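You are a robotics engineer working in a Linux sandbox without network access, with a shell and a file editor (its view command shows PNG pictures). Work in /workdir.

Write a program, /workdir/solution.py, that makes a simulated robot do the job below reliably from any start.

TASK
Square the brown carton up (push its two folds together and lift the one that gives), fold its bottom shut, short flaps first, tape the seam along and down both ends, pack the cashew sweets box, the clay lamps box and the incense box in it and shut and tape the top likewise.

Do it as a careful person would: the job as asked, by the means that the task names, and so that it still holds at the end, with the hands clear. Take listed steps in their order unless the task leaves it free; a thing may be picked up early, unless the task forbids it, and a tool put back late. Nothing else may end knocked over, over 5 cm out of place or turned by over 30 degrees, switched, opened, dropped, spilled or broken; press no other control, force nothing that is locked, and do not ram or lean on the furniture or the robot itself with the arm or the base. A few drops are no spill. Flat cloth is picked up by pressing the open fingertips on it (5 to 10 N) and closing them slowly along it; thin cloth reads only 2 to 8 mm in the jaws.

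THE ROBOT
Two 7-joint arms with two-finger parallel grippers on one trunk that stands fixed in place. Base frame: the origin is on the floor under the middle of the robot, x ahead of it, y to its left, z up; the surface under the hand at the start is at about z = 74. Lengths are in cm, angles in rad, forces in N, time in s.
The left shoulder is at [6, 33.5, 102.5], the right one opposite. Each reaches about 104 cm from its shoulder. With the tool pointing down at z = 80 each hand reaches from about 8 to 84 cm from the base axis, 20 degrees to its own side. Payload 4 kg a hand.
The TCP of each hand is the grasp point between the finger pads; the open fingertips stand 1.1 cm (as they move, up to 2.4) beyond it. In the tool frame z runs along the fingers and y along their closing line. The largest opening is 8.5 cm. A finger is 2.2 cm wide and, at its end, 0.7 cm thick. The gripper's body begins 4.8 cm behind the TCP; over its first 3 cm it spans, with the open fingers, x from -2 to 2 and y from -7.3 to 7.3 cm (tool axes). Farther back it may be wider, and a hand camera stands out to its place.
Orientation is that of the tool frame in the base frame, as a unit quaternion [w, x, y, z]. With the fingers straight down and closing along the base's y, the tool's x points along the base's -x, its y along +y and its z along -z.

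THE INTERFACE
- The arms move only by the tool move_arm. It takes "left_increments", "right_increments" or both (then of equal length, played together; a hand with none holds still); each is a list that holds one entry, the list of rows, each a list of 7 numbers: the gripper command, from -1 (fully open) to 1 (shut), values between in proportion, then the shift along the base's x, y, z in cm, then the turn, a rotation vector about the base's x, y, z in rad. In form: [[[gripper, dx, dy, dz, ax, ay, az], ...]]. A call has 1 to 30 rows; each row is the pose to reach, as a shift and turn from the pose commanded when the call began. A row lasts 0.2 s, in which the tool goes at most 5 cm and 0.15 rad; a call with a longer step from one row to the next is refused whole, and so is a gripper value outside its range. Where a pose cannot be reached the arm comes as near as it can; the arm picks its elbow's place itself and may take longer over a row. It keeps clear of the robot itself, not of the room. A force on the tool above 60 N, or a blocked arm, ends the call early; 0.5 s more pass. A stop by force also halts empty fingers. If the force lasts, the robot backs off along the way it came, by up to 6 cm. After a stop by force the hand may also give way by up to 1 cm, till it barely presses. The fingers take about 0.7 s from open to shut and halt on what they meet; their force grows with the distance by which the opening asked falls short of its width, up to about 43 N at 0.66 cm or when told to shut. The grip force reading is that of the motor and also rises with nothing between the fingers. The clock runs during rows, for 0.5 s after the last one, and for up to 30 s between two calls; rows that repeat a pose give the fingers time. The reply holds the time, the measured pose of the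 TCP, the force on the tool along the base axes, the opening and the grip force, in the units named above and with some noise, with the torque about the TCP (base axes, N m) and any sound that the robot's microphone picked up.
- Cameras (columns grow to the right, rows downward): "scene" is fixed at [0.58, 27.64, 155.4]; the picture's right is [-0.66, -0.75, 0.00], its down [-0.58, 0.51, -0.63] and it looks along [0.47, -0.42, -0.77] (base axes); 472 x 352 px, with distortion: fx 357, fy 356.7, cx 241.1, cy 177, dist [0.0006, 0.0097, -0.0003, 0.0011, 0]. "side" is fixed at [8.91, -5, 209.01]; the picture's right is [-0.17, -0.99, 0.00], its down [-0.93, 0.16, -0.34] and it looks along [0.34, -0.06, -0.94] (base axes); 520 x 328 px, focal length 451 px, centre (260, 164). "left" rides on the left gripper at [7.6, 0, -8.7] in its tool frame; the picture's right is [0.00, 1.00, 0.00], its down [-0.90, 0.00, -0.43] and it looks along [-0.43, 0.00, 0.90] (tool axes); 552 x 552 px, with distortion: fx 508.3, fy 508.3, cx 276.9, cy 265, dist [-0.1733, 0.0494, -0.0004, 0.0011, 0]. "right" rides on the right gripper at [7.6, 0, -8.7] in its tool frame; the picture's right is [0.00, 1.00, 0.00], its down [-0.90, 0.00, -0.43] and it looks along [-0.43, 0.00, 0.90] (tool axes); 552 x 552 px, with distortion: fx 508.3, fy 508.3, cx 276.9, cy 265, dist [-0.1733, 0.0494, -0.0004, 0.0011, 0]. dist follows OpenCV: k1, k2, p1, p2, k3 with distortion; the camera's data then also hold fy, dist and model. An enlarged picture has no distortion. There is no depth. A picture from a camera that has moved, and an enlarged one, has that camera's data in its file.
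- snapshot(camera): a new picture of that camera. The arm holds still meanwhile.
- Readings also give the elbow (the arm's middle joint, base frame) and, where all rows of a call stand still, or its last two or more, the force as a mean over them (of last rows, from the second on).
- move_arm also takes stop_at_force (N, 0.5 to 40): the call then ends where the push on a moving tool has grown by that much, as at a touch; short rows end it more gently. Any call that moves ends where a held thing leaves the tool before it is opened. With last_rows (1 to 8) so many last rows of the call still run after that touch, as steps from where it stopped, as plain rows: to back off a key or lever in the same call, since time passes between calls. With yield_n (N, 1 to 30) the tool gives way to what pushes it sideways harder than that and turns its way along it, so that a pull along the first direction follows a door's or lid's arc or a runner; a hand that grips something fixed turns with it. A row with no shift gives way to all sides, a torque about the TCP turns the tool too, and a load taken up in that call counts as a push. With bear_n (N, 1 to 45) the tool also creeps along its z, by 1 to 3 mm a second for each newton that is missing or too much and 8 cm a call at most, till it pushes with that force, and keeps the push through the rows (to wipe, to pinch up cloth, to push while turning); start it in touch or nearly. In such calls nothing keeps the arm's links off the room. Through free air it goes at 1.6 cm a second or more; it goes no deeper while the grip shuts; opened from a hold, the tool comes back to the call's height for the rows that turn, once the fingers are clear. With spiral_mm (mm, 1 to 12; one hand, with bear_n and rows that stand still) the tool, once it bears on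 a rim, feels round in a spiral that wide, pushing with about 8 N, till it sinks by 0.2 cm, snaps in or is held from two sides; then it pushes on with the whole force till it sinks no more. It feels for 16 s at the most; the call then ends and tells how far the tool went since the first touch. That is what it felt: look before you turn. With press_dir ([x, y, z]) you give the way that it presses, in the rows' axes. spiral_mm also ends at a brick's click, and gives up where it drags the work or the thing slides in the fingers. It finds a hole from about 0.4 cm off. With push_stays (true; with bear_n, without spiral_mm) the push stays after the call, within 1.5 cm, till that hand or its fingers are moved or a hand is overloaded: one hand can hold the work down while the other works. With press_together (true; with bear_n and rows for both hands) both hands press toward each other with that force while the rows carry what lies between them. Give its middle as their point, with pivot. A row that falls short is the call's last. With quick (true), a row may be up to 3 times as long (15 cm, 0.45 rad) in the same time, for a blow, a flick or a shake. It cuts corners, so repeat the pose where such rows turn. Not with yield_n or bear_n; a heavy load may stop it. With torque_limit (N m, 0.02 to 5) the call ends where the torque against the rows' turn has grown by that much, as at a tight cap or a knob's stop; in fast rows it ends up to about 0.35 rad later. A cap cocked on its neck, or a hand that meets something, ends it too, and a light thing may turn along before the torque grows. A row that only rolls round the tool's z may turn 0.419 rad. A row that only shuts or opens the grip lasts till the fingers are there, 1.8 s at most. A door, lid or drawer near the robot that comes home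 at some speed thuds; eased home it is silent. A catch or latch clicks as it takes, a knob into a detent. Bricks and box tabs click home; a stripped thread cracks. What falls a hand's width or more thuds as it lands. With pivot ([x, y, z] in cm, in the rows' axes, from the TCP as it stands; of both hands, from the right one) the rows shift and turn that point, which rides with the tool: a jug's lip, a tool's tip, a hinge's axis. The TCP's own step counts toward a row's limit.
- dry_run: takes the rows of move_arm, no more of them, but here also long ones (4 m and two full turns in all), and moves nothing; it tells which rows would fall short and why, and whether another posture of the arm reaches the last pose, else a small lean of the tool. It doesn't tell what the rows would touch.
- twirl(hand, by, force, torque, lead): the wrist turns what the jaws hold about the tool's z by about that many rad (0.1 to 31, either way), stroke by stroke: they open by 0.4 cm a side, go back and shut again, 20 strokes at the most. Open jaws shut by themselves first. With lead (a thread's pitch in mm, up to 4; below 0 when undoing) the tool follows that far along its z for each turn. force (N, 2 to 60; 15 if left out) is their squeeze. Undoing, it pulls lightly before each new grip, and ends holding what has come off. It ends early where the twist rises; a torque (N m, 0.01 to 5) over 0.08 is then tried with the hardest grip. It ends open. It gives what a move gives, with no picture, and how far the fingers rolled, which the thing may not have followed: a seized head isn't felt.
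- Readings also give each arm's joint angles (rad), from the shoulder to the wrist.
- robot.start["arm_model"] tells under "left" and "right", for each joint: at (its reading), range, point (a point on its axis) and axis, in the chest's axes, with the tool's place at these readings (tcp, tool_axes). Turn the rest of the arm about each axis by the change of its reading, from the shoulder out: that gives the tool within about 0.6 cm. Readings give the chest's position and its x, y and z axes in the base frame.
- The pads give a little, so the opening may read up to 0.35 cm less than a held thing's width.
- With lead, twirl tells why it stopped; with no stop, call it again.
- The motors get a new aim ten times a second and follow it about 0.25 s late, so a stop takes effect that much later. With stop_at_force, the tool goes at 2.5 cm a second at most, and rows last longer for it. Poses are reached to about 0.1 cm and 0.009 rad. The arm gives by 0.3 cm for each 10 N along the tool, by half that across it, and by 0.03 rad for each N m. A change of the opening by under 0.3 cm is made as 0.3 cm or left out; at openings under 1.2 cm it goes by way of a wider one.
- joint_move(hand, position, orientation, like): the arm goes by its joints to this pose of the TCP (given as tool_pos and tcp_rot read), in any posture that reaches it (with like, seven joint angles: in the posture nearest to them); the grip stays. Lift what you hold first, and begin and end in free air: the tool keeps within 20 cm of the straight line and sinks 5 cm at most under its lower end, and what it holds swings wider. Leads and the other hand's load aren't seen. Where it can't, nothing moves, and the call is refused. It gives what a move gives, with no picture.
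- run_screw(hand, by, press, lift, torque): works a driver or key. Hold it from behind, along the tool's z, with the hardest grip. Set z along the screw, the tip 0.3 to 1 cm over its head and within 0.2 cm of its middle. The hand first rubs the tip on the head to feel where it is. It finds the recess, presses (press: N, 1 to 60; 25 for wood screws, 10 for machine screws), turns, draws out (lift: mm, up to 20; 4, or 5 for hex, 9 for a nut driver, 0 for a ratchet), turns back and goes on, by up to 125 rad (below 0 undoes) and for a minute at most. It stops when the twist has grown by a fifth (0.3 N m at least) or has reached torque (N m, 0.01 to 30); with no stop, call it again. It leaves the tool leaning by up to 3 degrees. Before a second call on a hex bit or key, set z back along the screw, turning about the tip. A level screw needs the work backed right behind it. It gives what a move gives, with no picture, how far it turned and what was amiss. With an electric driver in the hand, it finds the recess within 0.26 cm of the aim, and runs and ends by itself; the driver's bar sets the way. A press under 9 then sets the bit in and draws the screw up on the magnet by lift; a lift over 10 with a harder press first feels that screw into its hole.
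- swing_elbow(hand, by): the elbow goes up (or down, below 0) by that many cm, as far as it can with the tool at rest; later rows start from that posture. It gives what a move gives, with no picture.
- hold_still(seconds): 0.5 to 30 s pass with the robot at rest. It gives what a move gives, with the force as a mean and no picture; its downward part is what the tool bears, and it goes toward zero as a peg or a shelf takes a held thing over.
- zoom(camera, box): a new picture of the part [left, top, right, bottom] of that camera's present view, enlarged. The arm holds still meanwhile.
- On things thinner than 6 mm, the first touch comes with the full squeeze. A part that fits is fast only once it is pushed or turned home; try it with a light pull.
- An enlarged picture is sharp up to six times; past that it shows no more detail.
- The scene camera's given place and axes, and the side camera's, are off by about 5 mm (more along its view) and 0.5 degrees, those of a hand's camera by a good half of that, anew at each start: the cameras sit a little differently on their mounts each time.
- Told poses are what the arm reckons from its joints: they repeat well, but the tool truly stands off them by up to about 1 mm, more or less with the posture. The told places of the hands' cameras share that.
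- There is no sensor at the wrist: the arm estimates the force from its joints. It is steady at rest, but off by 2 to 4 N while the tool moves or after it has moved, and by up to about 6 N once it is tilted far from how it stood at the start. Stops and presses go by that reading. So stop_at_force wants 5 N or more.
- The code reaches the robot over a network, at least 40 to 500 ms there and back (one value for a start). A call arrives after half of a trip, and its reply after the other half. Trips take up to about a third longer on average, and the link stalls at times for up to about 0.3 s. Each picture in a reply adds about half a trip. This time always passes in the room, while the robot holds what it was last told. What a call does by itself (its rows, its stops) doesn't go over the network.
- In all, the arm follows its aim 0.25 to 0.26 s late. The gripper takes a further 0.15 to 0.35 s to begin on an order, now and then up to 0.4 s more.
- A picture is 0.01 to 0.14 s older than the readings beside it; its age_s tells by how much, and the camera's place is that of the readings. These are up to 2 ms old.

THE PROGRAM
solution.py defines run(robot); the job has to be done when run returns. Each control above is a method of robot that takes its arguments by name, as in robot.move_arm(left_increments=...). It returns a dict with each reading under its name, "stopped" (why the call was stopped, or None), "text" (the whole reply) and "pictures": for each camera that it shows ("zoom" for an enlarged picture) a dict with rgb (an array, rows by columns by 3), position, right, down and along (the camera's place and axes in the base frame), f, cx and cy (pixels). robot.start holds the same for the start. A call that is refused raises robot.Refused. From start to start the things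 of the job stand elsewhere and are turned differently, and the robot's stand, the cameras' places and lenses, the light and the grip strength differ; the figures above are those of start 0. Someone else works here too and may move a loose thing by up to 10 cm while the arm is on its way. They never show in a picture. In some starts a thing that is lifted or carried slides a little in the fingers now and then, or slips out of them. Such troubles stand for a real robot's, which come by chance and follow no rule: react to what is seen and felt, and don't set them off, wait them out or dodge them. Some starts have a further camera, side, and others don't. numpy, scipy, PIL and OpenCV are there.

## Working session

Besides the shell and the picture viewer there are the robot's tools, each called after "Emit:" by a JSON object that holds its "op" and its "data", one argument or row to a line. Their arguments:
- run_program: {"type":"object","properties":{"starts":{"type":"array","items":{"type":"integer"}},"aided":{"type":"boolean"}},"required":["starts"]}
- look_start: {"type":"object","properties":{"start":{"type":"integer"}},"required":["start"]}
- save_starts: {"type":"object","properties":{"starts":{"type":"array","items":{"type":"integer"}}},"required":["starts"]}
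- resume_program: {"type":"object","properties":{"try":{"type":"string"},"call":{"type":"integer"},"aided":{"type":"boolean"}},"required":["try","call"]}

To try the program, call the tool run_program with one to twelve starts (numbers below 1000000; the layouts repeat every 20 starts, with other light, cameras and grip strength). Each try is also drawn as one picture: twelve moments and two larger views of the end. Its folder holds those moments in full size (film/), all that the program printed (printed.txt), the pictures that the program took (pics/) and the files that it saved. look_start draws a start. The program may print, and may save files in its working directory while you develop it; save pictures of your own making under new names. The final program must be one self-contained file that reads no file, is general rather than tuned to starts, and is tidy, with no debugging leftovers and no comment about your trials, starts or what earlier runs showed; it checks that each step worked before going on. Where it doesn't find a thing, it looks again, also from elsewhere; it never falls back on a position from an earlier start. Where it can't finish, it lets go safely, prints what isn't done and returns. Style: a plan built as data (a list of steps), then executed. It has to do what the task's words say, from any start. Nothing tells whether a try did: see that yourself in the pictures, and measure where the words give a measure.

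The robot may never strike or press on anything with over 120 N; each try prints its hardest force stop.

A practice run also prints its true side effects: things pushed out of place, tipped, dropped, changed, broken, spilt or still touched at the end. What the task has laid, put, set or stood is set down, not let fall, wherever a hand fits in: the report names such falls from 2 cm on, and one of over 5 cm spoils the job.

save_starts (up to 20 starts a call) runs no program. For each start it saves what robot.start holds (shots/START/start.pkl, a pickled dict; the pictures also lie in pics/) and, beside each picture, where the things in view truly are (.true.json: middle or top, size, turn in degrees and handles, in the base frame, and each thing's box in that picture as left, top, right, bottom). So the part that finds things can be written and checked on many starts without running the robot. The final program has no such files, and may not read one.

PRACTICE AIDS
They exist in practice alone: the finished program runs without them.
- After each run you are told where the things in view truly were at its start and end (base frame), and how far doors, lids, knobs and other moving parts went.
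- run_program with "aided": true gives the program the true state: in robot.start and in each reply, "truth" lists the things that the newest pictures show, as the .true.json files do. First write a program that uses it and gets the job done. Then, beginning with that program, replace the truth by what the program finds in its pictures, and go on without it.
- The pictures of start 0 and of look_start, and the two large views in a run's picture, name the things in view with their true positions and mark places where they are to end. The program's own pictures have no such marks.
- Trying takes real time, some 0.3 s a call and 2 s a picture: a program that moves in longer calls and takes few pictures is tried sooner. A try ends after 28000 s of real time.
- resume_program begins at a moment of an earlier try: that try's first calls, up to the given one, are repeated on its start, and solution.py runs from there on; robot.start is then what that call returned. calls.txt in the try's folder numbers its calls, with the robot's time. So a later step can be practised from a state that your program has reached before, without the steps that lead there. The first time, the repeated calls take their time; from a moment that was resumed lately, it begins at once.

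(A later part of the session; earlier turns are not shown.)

```bash
cd /workdir/dev && ls && wc -l src/*.py && cat src/e_boxes.py
```

```text
__pycache__
c1.py
cal.py
cam.py
e1.py
e10.py
e11.py
e12.py
e2.py
e3.py
e4.py
e5.py
e6.py
e7.py
e8.py
e9.py
ed.py
go.sh
k1.py
k2.py
kin.py
lay.py
lg.sh
lib.py
lint.py
lq.sh
main.py
mk.sh
mock.py
mont.py
off.py
src
t1.py
t2.py
t3.py
tp.py
wrap.py
x1.py
  215 src/a_base.py
  173 src/b_vision.py
  181 src/c_arms.py
  172 src/d_job.py
  198 src/e_boxes.py
  216 src/f_carton.py
  172 src/g_tape.py
   97 src/h_plan.py
 1424 total
# ---------------------------------------------------------------- the boxes

LEFT_SHOULDER, HAND_LENGTH, EASY_REACH = vec(6, 33.5, 102.5), 31.0, (33.5, 66.0)
GRIP_BEHIND = 2.1     # a box is held so far behind its middle that hand and camera fit between the flaps
LEANS = (0, 15, -15, 30, -30, 45)
CARRY_HEIGHT = 4.6
FLOOR = 2 * CARD


def strain(aim):
    """By how much the left wrist is too near its shoulder or too far from it; below zero when it is neither."""
    distance = np.linalg.norm(aim.at - HAND_LENGTH * aim.axes[:, 2] - LEFT_SHOULDER)
    return max(EASY_REACH[0] - distance, distance - EASY_REACH[1])


def box_hold(size, lean=0.0):
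    """The left hand in a box's frame, with its fingers open round it."""
    _, width, height = size
    axes, tip = rot(Y, -lean) @ DOWN, vec(-GRIP_BEHIND, 0, max(1.0, height - 2.3))
    return Aim(tip - finger_length(width + 1.8) * axes[:, 2], axes, width + 1.8)


def box_grip(box, lean=0.0):
    return box.place.holding(box_hold(box.size, lean))


def box_look(box, lean):
    """The aim, a little above the grip, from which the left hand's camera sees all of a box."""
    grip = box_grip(box, lean).opened(OPEN)
    return grip.shifted(grip.axes @ vec(6, 0, -14))


def is_handy(job, name, box):
    """Whether a box is clear of the work and of the other boxes, and within easy reach."""
    (near, right), (far, _) = box.corners().min(0), box.corners().max(0)
    in_the_way = right < job.site.y + 27 and near < job.site.x + 17 and far > job.site.x - 17
    crowded = any(box.nears(other, 3.0) for key, other in job.boxes.items() if key != name)
    return strain(box_grip(box)) < 0 and right > job.site.y + 19 and not in_the_way and not crowded


def free_place(job, name):
    """The nearest place where a box would be handy, with room to spare."""
    box = job.boxes[name]
    roomy = (box.size[0] + 2.5, box.size[1] + 2.5, box.size[2])
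    places = [Place(*values) for values in product(np.arange(job.near_edge, 70, 1.5),
                                                   np.arange(job.site.y + 20, job.left_edge, 1.5), (0, -90))]
    for place in sorted(places, key=box.place.distance):
        corners = Box(place, roomy).corners()
        on_table = corners[:, 0].min() > job.near_edge and corners[:, 1].max() < job.left_edge - 1
        if on_table and strain(box_grip(Box(place, roomy))) < -2 and is_handy(job, name, Box(place, roomy)):
            return place
    return None


def look_closely(job, name):
    """Bring the left hand above a box and see just where it lies; gives the lean that reaches it."""
    arms = job.arms
    for _ in range(4):
        box = job.boxes[name]
        lean = min(LEANS, key=lambda lean: max(2, strain(box_grip(box, lean)), strain(box_look(box, lean))))
        aim = box_look(box, lean)
        arms.move(left=[aim.shifted(np.clip(arms.aims["left"].at[2] - aim.at[2], 0, 12) * Z), aim])
        if not job.find_box(name, [job.view("left")]):
            job.see_boxes([name])
        elif job.boxes[name].place.distance(box.place) < 2 and abs(job.boxes[name].place.turn - box.place.turn) < 20:
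            return lean
    raise Trouble(f"the {name} is not where it was seen")


def see_held_box(job, name, hold):
    return job.see_hold("left", name, [box_block(job.boxes[name].size)], hold)


def take_box(job, name):
    arms = job.arms
    lean = look_closely(job, name)
    box = job.boxes[name]
    grip, hold = box_grip(box, lean), box_hold(box.size, lean).opened(box.size[1] - 0.5)
    arms.move(left=[grip.shifted(6 * Z), grip.shifted(3.5 * Z)])
    if arms.touch(left=-3.5 * Z) and arms.aims["left"].at[2] > grip.at[2] + 0.8:
        raise Trouble(f"the fingers met something above the {name}")
    if not see_held_box(job, name, hold) or np.linalg.norm(job.holds["left"].at - hold.at) > 1.0:
        raise Trouble(f"the {name} is not between the fingers")
    arms.grip("left", hold.opening)
    if arms.pose("left").opening < hold.opening + 0.08:
        arms.grip("left", grip.opening)
        raise Trouble(f"the fingers missed the {name}")
    arms.holding["left"], job.holds["left"] = name, hold


def set_down(job, hand, drop, opening):
    """Lower what a hand holds till it stands, and let go of it."""
    arms = job.arms
    arms.touch(6.0, **{hand: -drop * Z})
    arms.holding[hand] = None
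    arms.grip(hand, opening)


def put_box(job, place):
    """Carry the held box level to a place on the table and leave it there."""
    arms, name = job.arms, job.arms.holding["left"]
    here, there = arms.aims["left"], place.holding(job.holds["left"])
    level = max(here.at[2], there.at[2] + CARRY_HEIGHT)
    arms.move(STEADY, left=[aim.shifted((level - aim.at[2]) * Z) for aim in (here, there)] + [there.shifted(3 * Z)])
    set_down(job, "left", 3.4, there.opening + 2.3)
    job.boxes[name] = replace(job.boxes[name], place=place)
    arms.shift(FAST, left=8 * Z)


def park_right_hand(job):
    job.arms.travel(right=overlook(job.site, -1, 34))


def clear_site(job):
    """Move the boxes that are in the way, or hard to get at, to free places on the left."""
    park_right_hand(job)
    for _ in BOXES:
        goals = {name: free_place(job, name) for name, box in job.boxes.items() if not is_handy(job, name, box)}
        names = [name for name in goals if goals[name]]
        if names:
            name = max(names, key=lambda name: (finger_room(job, name), job.boxes[name].place.y))
            take_box(job, name)
            put_box(job, goals[name])


def finger_room(job, name):
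    """Whether the open fingers fit between a box and its neighbours."""
    box = job.boxes[name]
    fingers = Box(Place(*box.place.world(-GRIP_BEHIND * X)[:2], box.place.turn), (2.2, box.size[1] + 4.4, 0))
    return not any(fingers.nears(other, 0.3) for key, other in job.boxes.items() if key != name)


def site_is_clear(job):
    job.see_boxes(BOXES)
    return all(is_handy(job, name, box) for name, box in job.boxes.items())


def pack(job, name, slot):
    """Set a box down across the carton's floor, so far left of its middle."""
    arms, over = job.arms, UPRIGHT.top + FLAP + 2.5
    park_right_hand(job)
    take_box(job, name)
    if abs(lean_of(job.holds["left"])) > 1:
        put_box(job, free_place(job, name) or job.boxes[name].place)
        take_box(job, name)
    goal = Place(*job.carton.world(slot * Y)[:2], job.carton.turn)
    hold = job.holds["left"]
    arms.move(STEADY, left=[arms.aims["left"].shifted(over * Z), goal.holding(hold).shifted(over * Z)])
    if not see_held_box(job, name, hold) or abs(lean_of(job.holds["left"])) > 12:
        raise Trouble(f"the {name} has turned in the fingers")
    there = goal.holding(replace(job.holds["left"], axes=hold.axes))
    arms.move(SLOW, left=[there.shifted((over - 1) * Z)])
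    arms.touch(6.0, left=(1 - over) * Z)
    if arms.aims["left"].at[2] > there.at[2] + FLOOR + 1.6:
        raise Trouble(f"the {name} does not go down into the carton")
    arms.holding["left"] = None
    arms.grip("left", hold.opening + 1.4)
    arms.shift(STEADY, left=over * Z)
    job.boxes[name] = replace(job.boxes[name], place=goal)


def lean_of(hold):
    return np.degrees(np.arcsin(hold.axes[0, 2]))


def is_packed(job, name):
    views = job.views_from(left=above(job.carton, 50))
    if not job.find_carton(views, [(UPRIGHT, UNFOLDED)]):
        job.see_carton()
    if job.find_box(name, views, FLOOR):
        if (abs(job.carton.local(job.boxes[name].footprint())[:, :2]) < (FLANK + 0.8, END + 0.8)).all():
            return True
    job.see_boxes([name])
    return False


def inner_face(job, name):
    """How far from the carton's middle a packed box begins."""
    return abs(job.carton.local(job.boxes[name].footprint())[:, 1]).min()


def slide_aside(job, name):
    """Push a packed box to the right end of the carton, where the open hand would not fit."""
    arms = job.arms
    start, end = (job.carton.aim(vec(0, y, FLOOR + 1.4), outward(1, 0), 4.0)
                  for y in (2.2 - inner_face(job, name), job.boxes[name].size[1] + 1.6 - END))
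    arms.move(left=[start.shifted(21 * Z)] * 3)
    arms.move(STEADY, left=[start.shifted(4 * Z)])
    if arms.touch(8.0, left=-4 * Z):
        raise Trouble(f"the fingers do not go down beside the {name}")
    arms.move(SLOW, left=[end, end.shifted(job.carton.axes[:, 1])])
    arms.shift(STEADY, left=21 * Z)


def is_aside(job, name):
    return is_packed(job, name) and inner_face(job, name) > 5.0
```

```bash
cd /workdir/dev && cat src/a_base.py src/c_arms.py src/d_job.py
```

```text
"""Square a flat carton up, shut and tape its bottom, pack three boxes, shut and tape its top.

Lengths are in cm, angles in degrees and forces in N. A thing's own frame has its origin on the
table under its middle; the carton's has x across its seam and y along it, toward the left hand.
"""
import re
from collections import Counter
from dataclasses import astuple, dataclass, replace
from functools import partial
from itertools import product
from typing import Callable

import cv2
import numpy as np
from scipy.spatial.transform import Rotation

X, Y, Z = np.eye(3)
TABLE = 74.0
SIDES = {"left": 1, "right": -1}
OPEN, SHUT = 8.5, 0.0


class Trouble(Exception):
    """A step did not go as it should."""


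# ---------------------------------------------------------------- geometry

def vec(*values):
    return np.array(values, float)


def unit(vector):
    return np.asarray(vector, float) / np.linalg.norm(vector)


def rot(axis, angle):
    return Rotation.from_rotvec(np.radians(angle) * axis).as_matrix()


def turn_between(start, end):
    return Rotation.from_matrix(end @ start.T).as_rotvec()


def wrapped(angle, period=360):
    return (angle + period / 2) % period - period / 2


def sweep(start, end, step=5.0):
    """Evenly spaced values after start, up to and with end."""
    return np.linspace(start, end, max(1, int(np.ceil(abs(end - start) / step))) + 1)[1:]


DOWN = np.column_stack([X, -Y, -Z])


def outward(side, lean):
    """A hand leaning out to its own side, with its camera on the outside."""
    return rot(X, -side * lean) @ rot(Z, side * 90) @ DOWN


def finger_length(opening):
    return np.interp(opening, [0, 2, 4, 6, 7.5, OPEN], [2.4, 2.4, 2.22, 1.87, 1.46, 1.1])


@dataclass(frozen=True)
class Aim:
    """A pose of a hand's TCP, with the opening of its fingers."""
    at: np.ndarray
    axes: np.ndarray
    opening: float

    @property
    def tip(self):
        return self.at + finger_length(self.opening) * self.axes[:, 2]

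    def shifted(self, by):
        return replace(self, at=self.at + by)

    def opened(self, opening):
        return replace(self, opening=opening)


@dataclass(frozen=True)
class Place:
    """Where a thing stands on the table and how it is turned."""
    x: float
    y: float
    turn: float = 0.0

    @property
    def origin(self):
        return vec(self.x, self.y, TABLE)

    @property
    def axes(self):
        return rot(Z, self.turn)

    def world(self, points):
        return self.origin + np.asarray(points, float) @ self.axes.T

    def local(self, points):
        return (points - self.origin) @ self.axes

    def aim(self, tip, axes, opening=SHUT):
        """The aim that has the fingertips at a point of this frame."""
        return Aim(self.world(tip - finger_length(opening) * axes[:, 2]), self.axes @ axes, opening)

    def holding(self, hold):
        """The aim that has a thing at this place, given the hand's pose in the thing's frame."""
        return Aim(self.world(hold.at), self.axes @ hold.axes, hold.opening)

    def distance(self, other):
        return np.hypot(self.x - other.x, self.y - other.y)

    def way_to(self, other):
        start, end = vec(self.x, self.y, self.turn), vec(other.x, other.y, other.turn)
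        share = 5.0 / max(5.0, abs(other.turn - self.turn))
        return [Place(*(start + part * (end - start))) for part in sweep(0, 1, share)]


# ---------------------------------------------------------------- the things

CARD = 0.35
END, FLANK = 12.2, 8.68                # from the carton's middle to its short and its long walls
SHORT_HINGE, LONG_HINGE = 4.7, 5.05    # from the middle of the walls to the flaps' hinges
FLAP = 8.5
FOLD = 20.5                            # from the middle of the flat carton to its folds
END_WALL = 17.0

BOXES = {"cashew sweets box": (13.0, 5.6, 3.4),
         "clay lamps box": (13.5, 5.2, 3.8),
         "incense box": (15.0, 4.2, 2.4)}
FRAME_SHARE = 0.14                     # of a top's width, taken by its printed frame

# Hue, half its range and least saturation, once the table is made grey.
COLOURS = {"carton": (36.5, 9, 0.25),
           "tape gun": (4, 9, 0.3),
           "cashew sweets box": (339, 15, 0.13),
           "clay lamps box": (220, 22, 0.2),
           "incense box": (122, 38, 0.17)}

# The tape gun's frame: x from the handle to the roller, y toward the blade, z along the roll.
GUN_ROLLER, ROLLER_RADIUS = vec(14.15, -5.05, 2.9), 1.2
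GUN_GRIP = vec(-5.0, -1.7, 3.2)


def block(xs, ys, zs):
    return np.array(list(product(xs, ys, zs)), float)


def disc(x, y, z, radius):
    angles = np.radians(np.arange(0, 360, 12))
    return vec(x, y, z) + radius * np.column_stack([np.cos(angles), np.sin(angles), 0 * angles])


def box_block(size):
    length, width, height = size
    return block((-length / 2, length / 2), (-width / 2, width / 2), (0, height))


GUN_HUB = disc(3.6, 0.85, 5.45, 3.55)
GUN_HANDLE = block((-15.3, -1.9), (-2.8, -0.6), (1.6, 4.8))
FLAT_CARTON = block((-13.5, 13.5), (0.15 - FOLD, FOLD - 0.15), (0.3, 1.0))


@dataclass(frozen=True)
class Posture:
    """How the squared carton rests; its flaps that count are those up, or those ahead when it lies."""
    tilt: float
    depth: float    # from the middle of the walls to the other end

    @property
    def waist(self):
        return FLANK + CARD / 2 if self.tilt else self.depth

    @property
    def top(self):
        return self.waist + LONG_HINGE + CARD / 2

    def shape(self, values):
        """Convex parts for x, y, turn, skew and the folds of the left, right, far and near flap."""
        skew, outer = np.radians(values[3]), CARD / 2
        flank, end = FLANK + outer, END + outer
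        parts = [block((-flank, flank), (-end, end), (-self.depth, SHORT_HINGE + outer))]
        for out, fold in zip((Y, -Y, X, -X), values[4:]):
            half = (END if out[0] else FLANK) - 0.45
            flap = block((-half, half), (0, FLAP), (-outer, outer))
            parts.append(hinge(out) + flap @ [np.cross(Z, out), *flap_axes(out, fold)])
        pose = np.array([[np.cos(skew), -np.sin(skew), 0], Y, Z]) @ rot(Y, self.tilt).T
        return [Place(*values[:3]).world(part @ pose + self.waist * Z) for part in parts]


TUBE = Posture(90, LONG_HINGE + FLAP)
BOTTOM_UP = Posture(0, LONG_HINGE + FLAP)
ON_ITS_SIDE = Posture(90, LONG_HINGE + CARD / 2)
UPRIGHT = Posture(0, LONG_HINGE + CARD / 2)


def hinge(out):
    """The middle of the hinge on the wall that faces out, from the middle of the walls."""
    return FLANK * out + LONG_HINGE * Z if out[0] else END * out + SHORT_HINGE * Z


def flap_axes(out, fold):
    """The direction from a flap's hinge to its edge, and the way its outer face looks."""
    sin, cos = np.sin(np.radians(fold)), np.cos(np.radians(fold))
    return cos * Z - sin * out, cos * out + sin * Z


def standing(parts):
    """The shape of a rigid thing, as a function of its x, y and turn."""
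    return lambda values: [Place(*values).world(part) for part in parts]


# ---------------------------------------------------------------- moving

FAST, STEADY, SLOW, CREEP = 23.0, 11.0, 4.0, 1.6    # cm a second
ROW_TIME, ROW_TURN, MOST_ROWS = 0.2, 0.14, 30
SIDE_STIFFNESS, DOWN_STIFFNESS = 15.0, 22.0         # N for each cm that a hand is held back
EASY_JOINTS = (0.0, 0.5, 0.0, 1.4, 0.0, 1.3, 0.0)
TOUCHED = "as much as was asked"


class Chain:
    """An arm's joints, to foresee where its elbow goes."""

    def __init__(self, model, chest):
        self.zero, self.axes = vec(*model["at"]), np.array(model["axis"])
        self.points = np.array([*model["point"], model["tcp"]]) + chest
        self.tool_axes = np.transpose(model["tool_axes"])

    def posture(self, joints):
        """The places of the joints and the TCP, the joints' axes and the tool's."""
        turn, points, axes = np.eye(3), [self.points[0]], []
        turns = Rotation.from_rotvec((joints - self.zero)[:, None] * self.axes).as_matrix()
        for own, axis, link in zip(turns, self.axes, np.diff(self.points, axis=0)):
            turn = turn @ own
            points.append(points[-1] + turn @ link)
            axes.append(turn @ axis)
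        return np.array(points), np.array(axes), turn @ self.tool_axes

    def reaching(self, joints, aim):
        """The nearest joint angles that put the tool at a nearby aim."""
        for _ in range(2):
            points, axes, tool = self.posture(joints)
            slopes = np.hstack([np.cross(axes, points[7] - points[:7]) / 30, axes])
            error = np.r_[(aim.at - points[7]) / 30, turn_between(tool, aim.axes)]
            joints = joints + slopes @ np.linalg.solve(slopes.T @ slopes + 1e-4 * np.eye(6), error)
        return joints

    def elbow_astray(self, joints):
        """By how many degrees the elbow has swung too far from straight up; on the right it has more room."""
        shoulder, elbow, wrist = self.posture(joints)[0][[1, 3, 5]]
        side = unit(np.cross(Z, wrist - shoulder))
        swing = np.degrees(np.arccos(np.clip(side @ unit(np.cross(elbow - shoulder, wrist - shoulder)), -1, 1)))
        return swing - np.interp(elbow[1], [-50, -35], [65, 26])


def is_wound(joints):
    return joints[5] < 0 or max(abs(joints[[0, 2, 4]])) > 2.0 or abs(joints[6]) > 3.0


class Arms:
    """Both arms, driven by absolute aims, with their elbows kept up and so off the room's walls."""

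    def __init__(self, robot):
        self.robot, self.reading = robot, robot.start
        self.chains = {hand: Chain(robot.start["arm_model"][hand], robot.start["chest position"]) for hand in SIDES}
        self.aims = {hand: self.pose(hand).opened(OPEN) for hand in SIDES}
        self.holding = dict.fromkeys(SIDES)
        self.sounds = []

    def joints(self, hand):
        return vec(*self.reading[hand + "_joint angles"])

    def pose(self, hand):
        axes = Rotation.from_quat(np.roll(self.reading[hand + "_tcp_rot"], -1)).as_matrix()
        return Aim(vec(*self.reading[hand + "_tool_pos"]), axes, self.reading[hand + "_width"])

    def force(self, hand):
        return vec(*self.reading[hand + "_contact_force"])

    def squeeze(self, leftward):
        """How hard the two hands press toward each other."""
        return (self.force("left") - self.force("right")) @ leftward / 2

    def wait(self, seconds):
        self._note(self.robot.hold_still(seconds=seconds))

    def move(self, speed=FAST, **ways):
        """Take the named hands through their lists of aims, together."""
        count = max(map(len, ways.values()))
        stages = [{hand: way[min(k, len(way) - 1)] for hand, way in ways.items()} for k in range(count)]
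        while stages:
            rows = self._rows(stages, speed)
            count = min(self._rows_with_elbow_up(hand, rows[:MOST_ROWS]) for hand in ways)
            stages = rows[self._play(rows[:count]):]

    def travel(self, **aims):
        """Go near these aims through free air; an arm whose wrist would end flipped or wound up goes by its joints."""
        if all(np.linalg.norm(aim.at - self.aims[hand].at) < 2.5 for hand, aim in aims.items()):
            return
        for hand, aim in aims.items():
            *_, joints = self._foreseen(hand, self._rows([{hand: aim}], FAST))
            if is_wound(joints):
                orientation = np.roll(Rotation.from_matrix(aim.axes).as_quat(), 1)
                self._note(self.robot.joint_move(hand=hand, position=aim.at.tolist(),
                                                 orientation=orientation.tolist(), like=list(EASY_JOINTS)))
                self.aims[hand] = self.pose(hand).opened(self.aims[hand].opening)
        self.move(**{hand: [aim] for hand, aim in aims.items()})

    def move_both(self, speed, way):
        """The same, with each hand's aims given as a function of its side."""
        self.move(speed, **{hand: way(side) for hand, side in SIDES.items()})

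    def shift(self, speed, **shifts):
        self.move(speed, **{hand: [self.aims[hand].shifted(by)] for hand, by in shifts.items()})

    def grip(self, hand, opening):
        self._play([{hand: self.aims[hand].opened(opening)}])

    def touch(self, force=7.0, **shifts):
        """Shift the named hands till one of them meets something; tells whether one did."""
        goals = {hand: self.aims[hand].shifted(by) for hand, by in shifts.items()}
        length = max(np.linalg.norm(by) for by in shifts.values())
        self._play(self._rows([goals], max(2.5, length / 5)), stop_at_force=force)
        if TOUCHED not in (self.reading["stopped"] or ""):
            return False
        self.aims.update({hand: self.pose(hand).opened(goal.opening) for hand, goal in goals.items()})
        return True

    def _rows(self, stages, speed):
        rows, last = [], self.aims
        for stage in stages:
            legs = {hand: (aim.at - last[hand].at, turn_between(last[hand].axes, aim.axes))
                    for hand, aim in stage.items()}
            count = max(max(np.linalg.norm(shift) / (speed * ROW_TIME), np.linalg.norm(turn) / ROW_TURN, 1)
                        for shift, turn in legs.values())
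            for part in sweep(0, 1, 1.001 / count):
                rows.append({hand: Aim(last[hand].at + part * shift,
                                       Rotation.from_rotvec(part * turn).as_matrix() @ last[hand].axes,
                                       stage[hand].opening) for hand, (shift, turn) in legs.items()})
            last = stage
        return rows

    def _rows_with_elbow_up(self, hand, rows):
        """Raise an elbow that has swung out; gives how many of the rows it then stays up for."""
        chain = self.chains[hand]
        if chain.elbow_astray(self.joints(hand)) > -8:
            self._note(self.robot.swing_elbow(hand=hand, by=30))
        limit = max(0, chain.elbow_astray(self.joints(hand)) + 8)
        for count, joints in enumerate(self._foreseen(hand, rows)):
            if count > 1 and chain.elbow_astray(joints) > limit:
                return count
        return len(rows)

    def _foreseen(self, hand, rows):
        joints = self.joints(hand)
        for row in rows:
            joints = self.chains[hand].reaching(joints, row[hand])
            yield joints

    def _play(self, rows, **options):
        """Run rows as one call; gives how many of them are done."""
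        for hand in rows[0]:
            start = self.aims[hand]
            options[hand + "_increments"] = [[
                [float(value) for value in (np.clip(1 - 2 * aim.opening / OPEN, -1, 1), *(aim.at - start.at),
                                            *turn_between(start.axes, aim.axes))]
                for aim in (row[hand] for row in rows)]]
        self._note(self.robot.move_arm(**options))
        self.aims.update(rows[-1])
        stop, text = self.reading["stopped"] or "", self.reading["text"]
        for hand, aim in self.aims.items():
            if "now the measured one" in text or f"{hand} hand out of reach" in text:
                self.aims[hand] = self.pose(hand).opened(aim.opening)
        lost = re.search(r"row (\d+) \((\w+) hand\): the held thing left", text)
        if lost and self.holding[lost[2]]:
            thing, self.holding[lost[2]] = self.holding[lost[2]], None
            raise Trouble(f"the {thing} slipped out of the fingers")
        if lost:
            return int(lost[1]) - 1
        if stop and TOUCHED not in stop:
            raise Trouble(stop)
        for hand, aim in rows[-1].items():
            if np.linalg.norm(self.aims[hand].at - aim.at) > 2.0 and not stop:
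                raise Trouble(f"the {hand} hand cannot reach")
        return len(rows)

    def _note(self, reading):
        self.reading = reading
        for line in re.findall(r"heard: (.*)", reading["text"]):
            self.sounds += re.findall(r"\w+", line)


# ---------------------------------------------------------------- what is known of the work

PLACE_SPREAD = (5, 5, 20)
UNFOLDED, TENTED, CLOSED = (0, 0, 0, 0), (88, 88, 50, 50), (90, 90, 90, 90)
FLAP_SPREADS = {UNFOLDED: (15, 3, 3, 3, 3), TENTED: (2, 20, 20, 12, 12), CLOSED: (2, 1, 1, 1, 1)}
BOX_SPOTS = [Place(52, 16), Place(42, 8), Place(60, 6), Place(50, 28), Place(48, -8)]
GUN_SPOTS = [Place(48, -55), Place(58, -62), Place(40, -62), Place(52, -42)]
CARTON_SPOTS = [Place(48, -20), Place(54, -12), Place(42, -12), Place(50, -28)]


def overlook(place, side, apart=20):
    return looking(vec(56, place.y + side * apart, TABLE + 53), place.origin + 14 * Z)


def above(place, height):
    return looking(place.origin + height * Z, place.origin, place.axes[:, 0])


@dataclass(frozen=True)
class Box:
    place: Place
    size: tuple

    def footprint(self, margin=0.0):
        length, width, _ = self.size
        return self.place.world(box_block((length + 2 * margin, width + 2 * margin, 0)))[[0, 2, 6, 4]]

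    def corners(self, margin=0.0):
        return self.footprint(margin)[:, :2]

    def nears(self, other, margin):
        return cv2.intersectConvexConvex(np.float32(self.corners(margin)), np.float32(other.corners()))[0] > 0


class Job:
    """The robot, and what it has seen of the table and the things on it."""

    def __init__(self, robot):
        self.robot, self.arms, self.cameras = robot, Arms(robot), {}
        self.near_edge = self.left_edge = self.site = self.tape_site = None
        self.carton = self.posture = self.flaps = self.skew = self.folds = None
        self.gun = self.gun_home = self.tape_ends = None
        self.boxes, self.holds, self.tape_passes = {}, {}, Counter()

    def view(self, hand):
        picture = self.robot.snapshot(camera=hand)["pictures"][hand]
        if hand not in self.cameras:
            grey = table_colour(picture)
            self.cameras[hand] = grey, mount_error(View(picture, grey, np.zeros(3)), self.arms.pose(hand))
        return View(picture, *self.cameras[hand])

    def views_from(self, **aims):
        self.arms.travel(**aims)
        return [self.view(hand) for hand in aims]

    def carton_views(self):
        """Views of the carton by the free hands: where it was last, then from other spots."""
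        hands = [hand for hand in SIDES if not self.arms.holding[hand]]
        for spot in filter(None, [self.carton] + CARTON_SPOTS):
            yield self.views_from(**{hand: overlook(spot, SIDES[hand]) for hand in hands})

    def see_flat_carton(self):
        for views in self.carton_views():
            guesses = [(x, y, turn + 90) for x, y, turn in views[0].blobs("carton", 1, 300, 1)]
            values, match = best_fit(views, "carton", standing([FLAT_CARTON]), guesses, PLACE_SPREAD)
            if match > 0.7:
                ways_round = [Place(*values[:2], wrapped(values[2] + half)) for half in (0, 180)]
                self.carton = min(ways_round, key=lambda place: slit_brightness(views, place))
                return
        raise Trouble("the flat carton is not to be seen")

    def find_carton(self, views, states):
        """Look for the squared carton in these views, in one of these states of its posture and flaps."""
        fits = {}
        for posture, flaps in states:
            spots = [(self.carton.x, self.carton.y)]
            spots += [blob[:2] for blob in views[0].blobs("carton", 1.3 * posture.waist, 200, 1)]
            guesses = [(*spot, self.carton.turn, 0, *flaps) for spot in spots]
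            fits[posture, flaps] = best_fit(views, "carton", posture.shape, guesses, PLACE_SPREAD + FLAP_SPREADS[flaps])
        state = max(fits, key=lambda state: fits[state][1])
        values, match = fits[state]
        if match > 0.6:
            self.carton, self.skew, self.folds = Place(*values[:3]), values[3], values[4:]
            self.posture, self.flaps = state
        return match > 0.6

    def see_carton(self, *states):
        """Find the squared carton in its last state or one of these; gives the views that show it."""
        for views in self.carton_views():
            if self.find_carton(views, {*states, (self.posture, self.flaps)} - {(None, None)}):
                return views
        raise Trouble("the carton does not rest as it should")

    def see_hold(self, hand, name, parts, hold):
        """Measure how a thing sits in the fingers, starting from how it should; tells whether it is there."""
        pose = self.arms.pose(hand)

        def slid(values):
            return Aim(hold.at + values[:3], rot(Y, values[3]) @ hold.axes, hold.opening)

        def shape(values):
            return [pose.at + (part - slid(values).at) @ slid(values).axes @ pose.axes.T for part in parts]

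        views = [self.view(hand)]
        for spread in ((0.2, 0.3, 0.2, 6), (1.5, 0.3, 1.0, 12)):
            values, match = best_fit(views, name, shape, [(0, 0, 0, pitch) for pitch in (0, -12, 12)], spread)
            if match > 0.7:
                self.holds[hand] = slid(values * (1, 0, 1, 1))
                return True
        return False

    def find_box(self, name, views, floor=0.0):
        """Look for a box in these views, lying flat or on its long side."""
        length, width, height = BOXES[name]
        guesses = list(views[0].blobs(name, floor + height / 2, 12, 1.5))
        guesses += [astuple(self.boxes[name].place)] if name in self.boxes else []
        fits = {size: best_fit(views, name, standing([box_block(size) + floor * Z]), guesses, PLACE_SPREAD)
                for size in ((length, width, height), (length, height, width))}
        size = max(fits, key=lambda size: fits[size][1] + 0.15 * (size[1] == width))
        values, match = fits[size]
        if match > 0.55:
            self.boxes[name] = Box(Place(*values[:2], wrapped(values[2] + 20, 180) - 20), size)
        return match > 0.55

    def see_boxes(self, names):
        missing = set(names)
        for spot in BOX_SPOTS:
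            views = self.views_from(left=above(spot, 62))
            missing = {name for name in missing if not self.find_box(name, views)}
            if not missing:
                return views[0]
        raise Trouble(f"not to be seen: {', '.join(sorted(missing))}")

    def find_gun(self, views):
        guesses = [(x, y, turn + half) for x, y, turn in views[0].blobs("tape gun", 5, 25, 4) for half in (0, 180)]
        values, match = best_fit(views, "tape gun", standing([GUN_HUB, GUN_HANDLE]), guesses, PLACE_SPREAD)
        if match > 0.7:
            self.gun = Place(*values[:2], wrapped(values[2]))
        return match > 0.7

    def see_gun(self):
        for spot in GUN_SPOTS:
            views = self.views_from(right=above(spot, 56))
            if self.find_gun(views):
                return views[0]
        raise Trouble("the tape gun is not to be seen")


def slit_brightness(views, place):
    """How bright the flat carton is where the slits between its upper flaps should be."""
    grid = block(np.r_[-12:-6:0.5, 6:12:0.5], FOLD - END_WALL + np.arange(-1, 1.1, 0.1), [1.0]).reshape(24, -1, 3)
    return sum(sample(view.rgb[..., 0], view.pixels(place.world(grid))).min(1).mean() for view in views)


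def survey(job):
    """Find the things and the table's edges, and choose where to work."""
    arms, ways = job.arms, {}
    for (hand, side), first in zip(SIDES.items(), (above(BOX_SPOTS[0], 62), above(GUN_SPOTS[0], 56))):
        chain = arms.chains[hand]
        unwound = chain.posture(chain.zero * (1, 1, 1, 1, 1, 1, 0.5))[2]
        ways[hand] = [Aim(vec(45, side * 30, TABLE + 40), unwound, OPEN), first]
    arms.move(**ways)
    view = job.see_boxes(BOXES)
    leftmost = max(box.corners()[:, 1].max() for box in job.boxes.values())
    job.left_edge = leftmost + first_edge(view, vec(view.eye[0] + 8, leftmost, TABLE), Y, 30)
    view = job.see_gun()
    job.near_edge = job.gun.x - first_edge(view, vec(job.gun.x, view.eye[1], TABLE), -X, 40)
    job.see_flat_carton()
    job.site = Place(np.clip(45, job.near_edge + 13, job.near_edge + 20), max(-10, job.gun.y + 43))
    job.tape_site = Place(np.clip(40, job.near_edge + 11, job.near_edge + 19), max(-22, job.gun.y + 28), -60)
```

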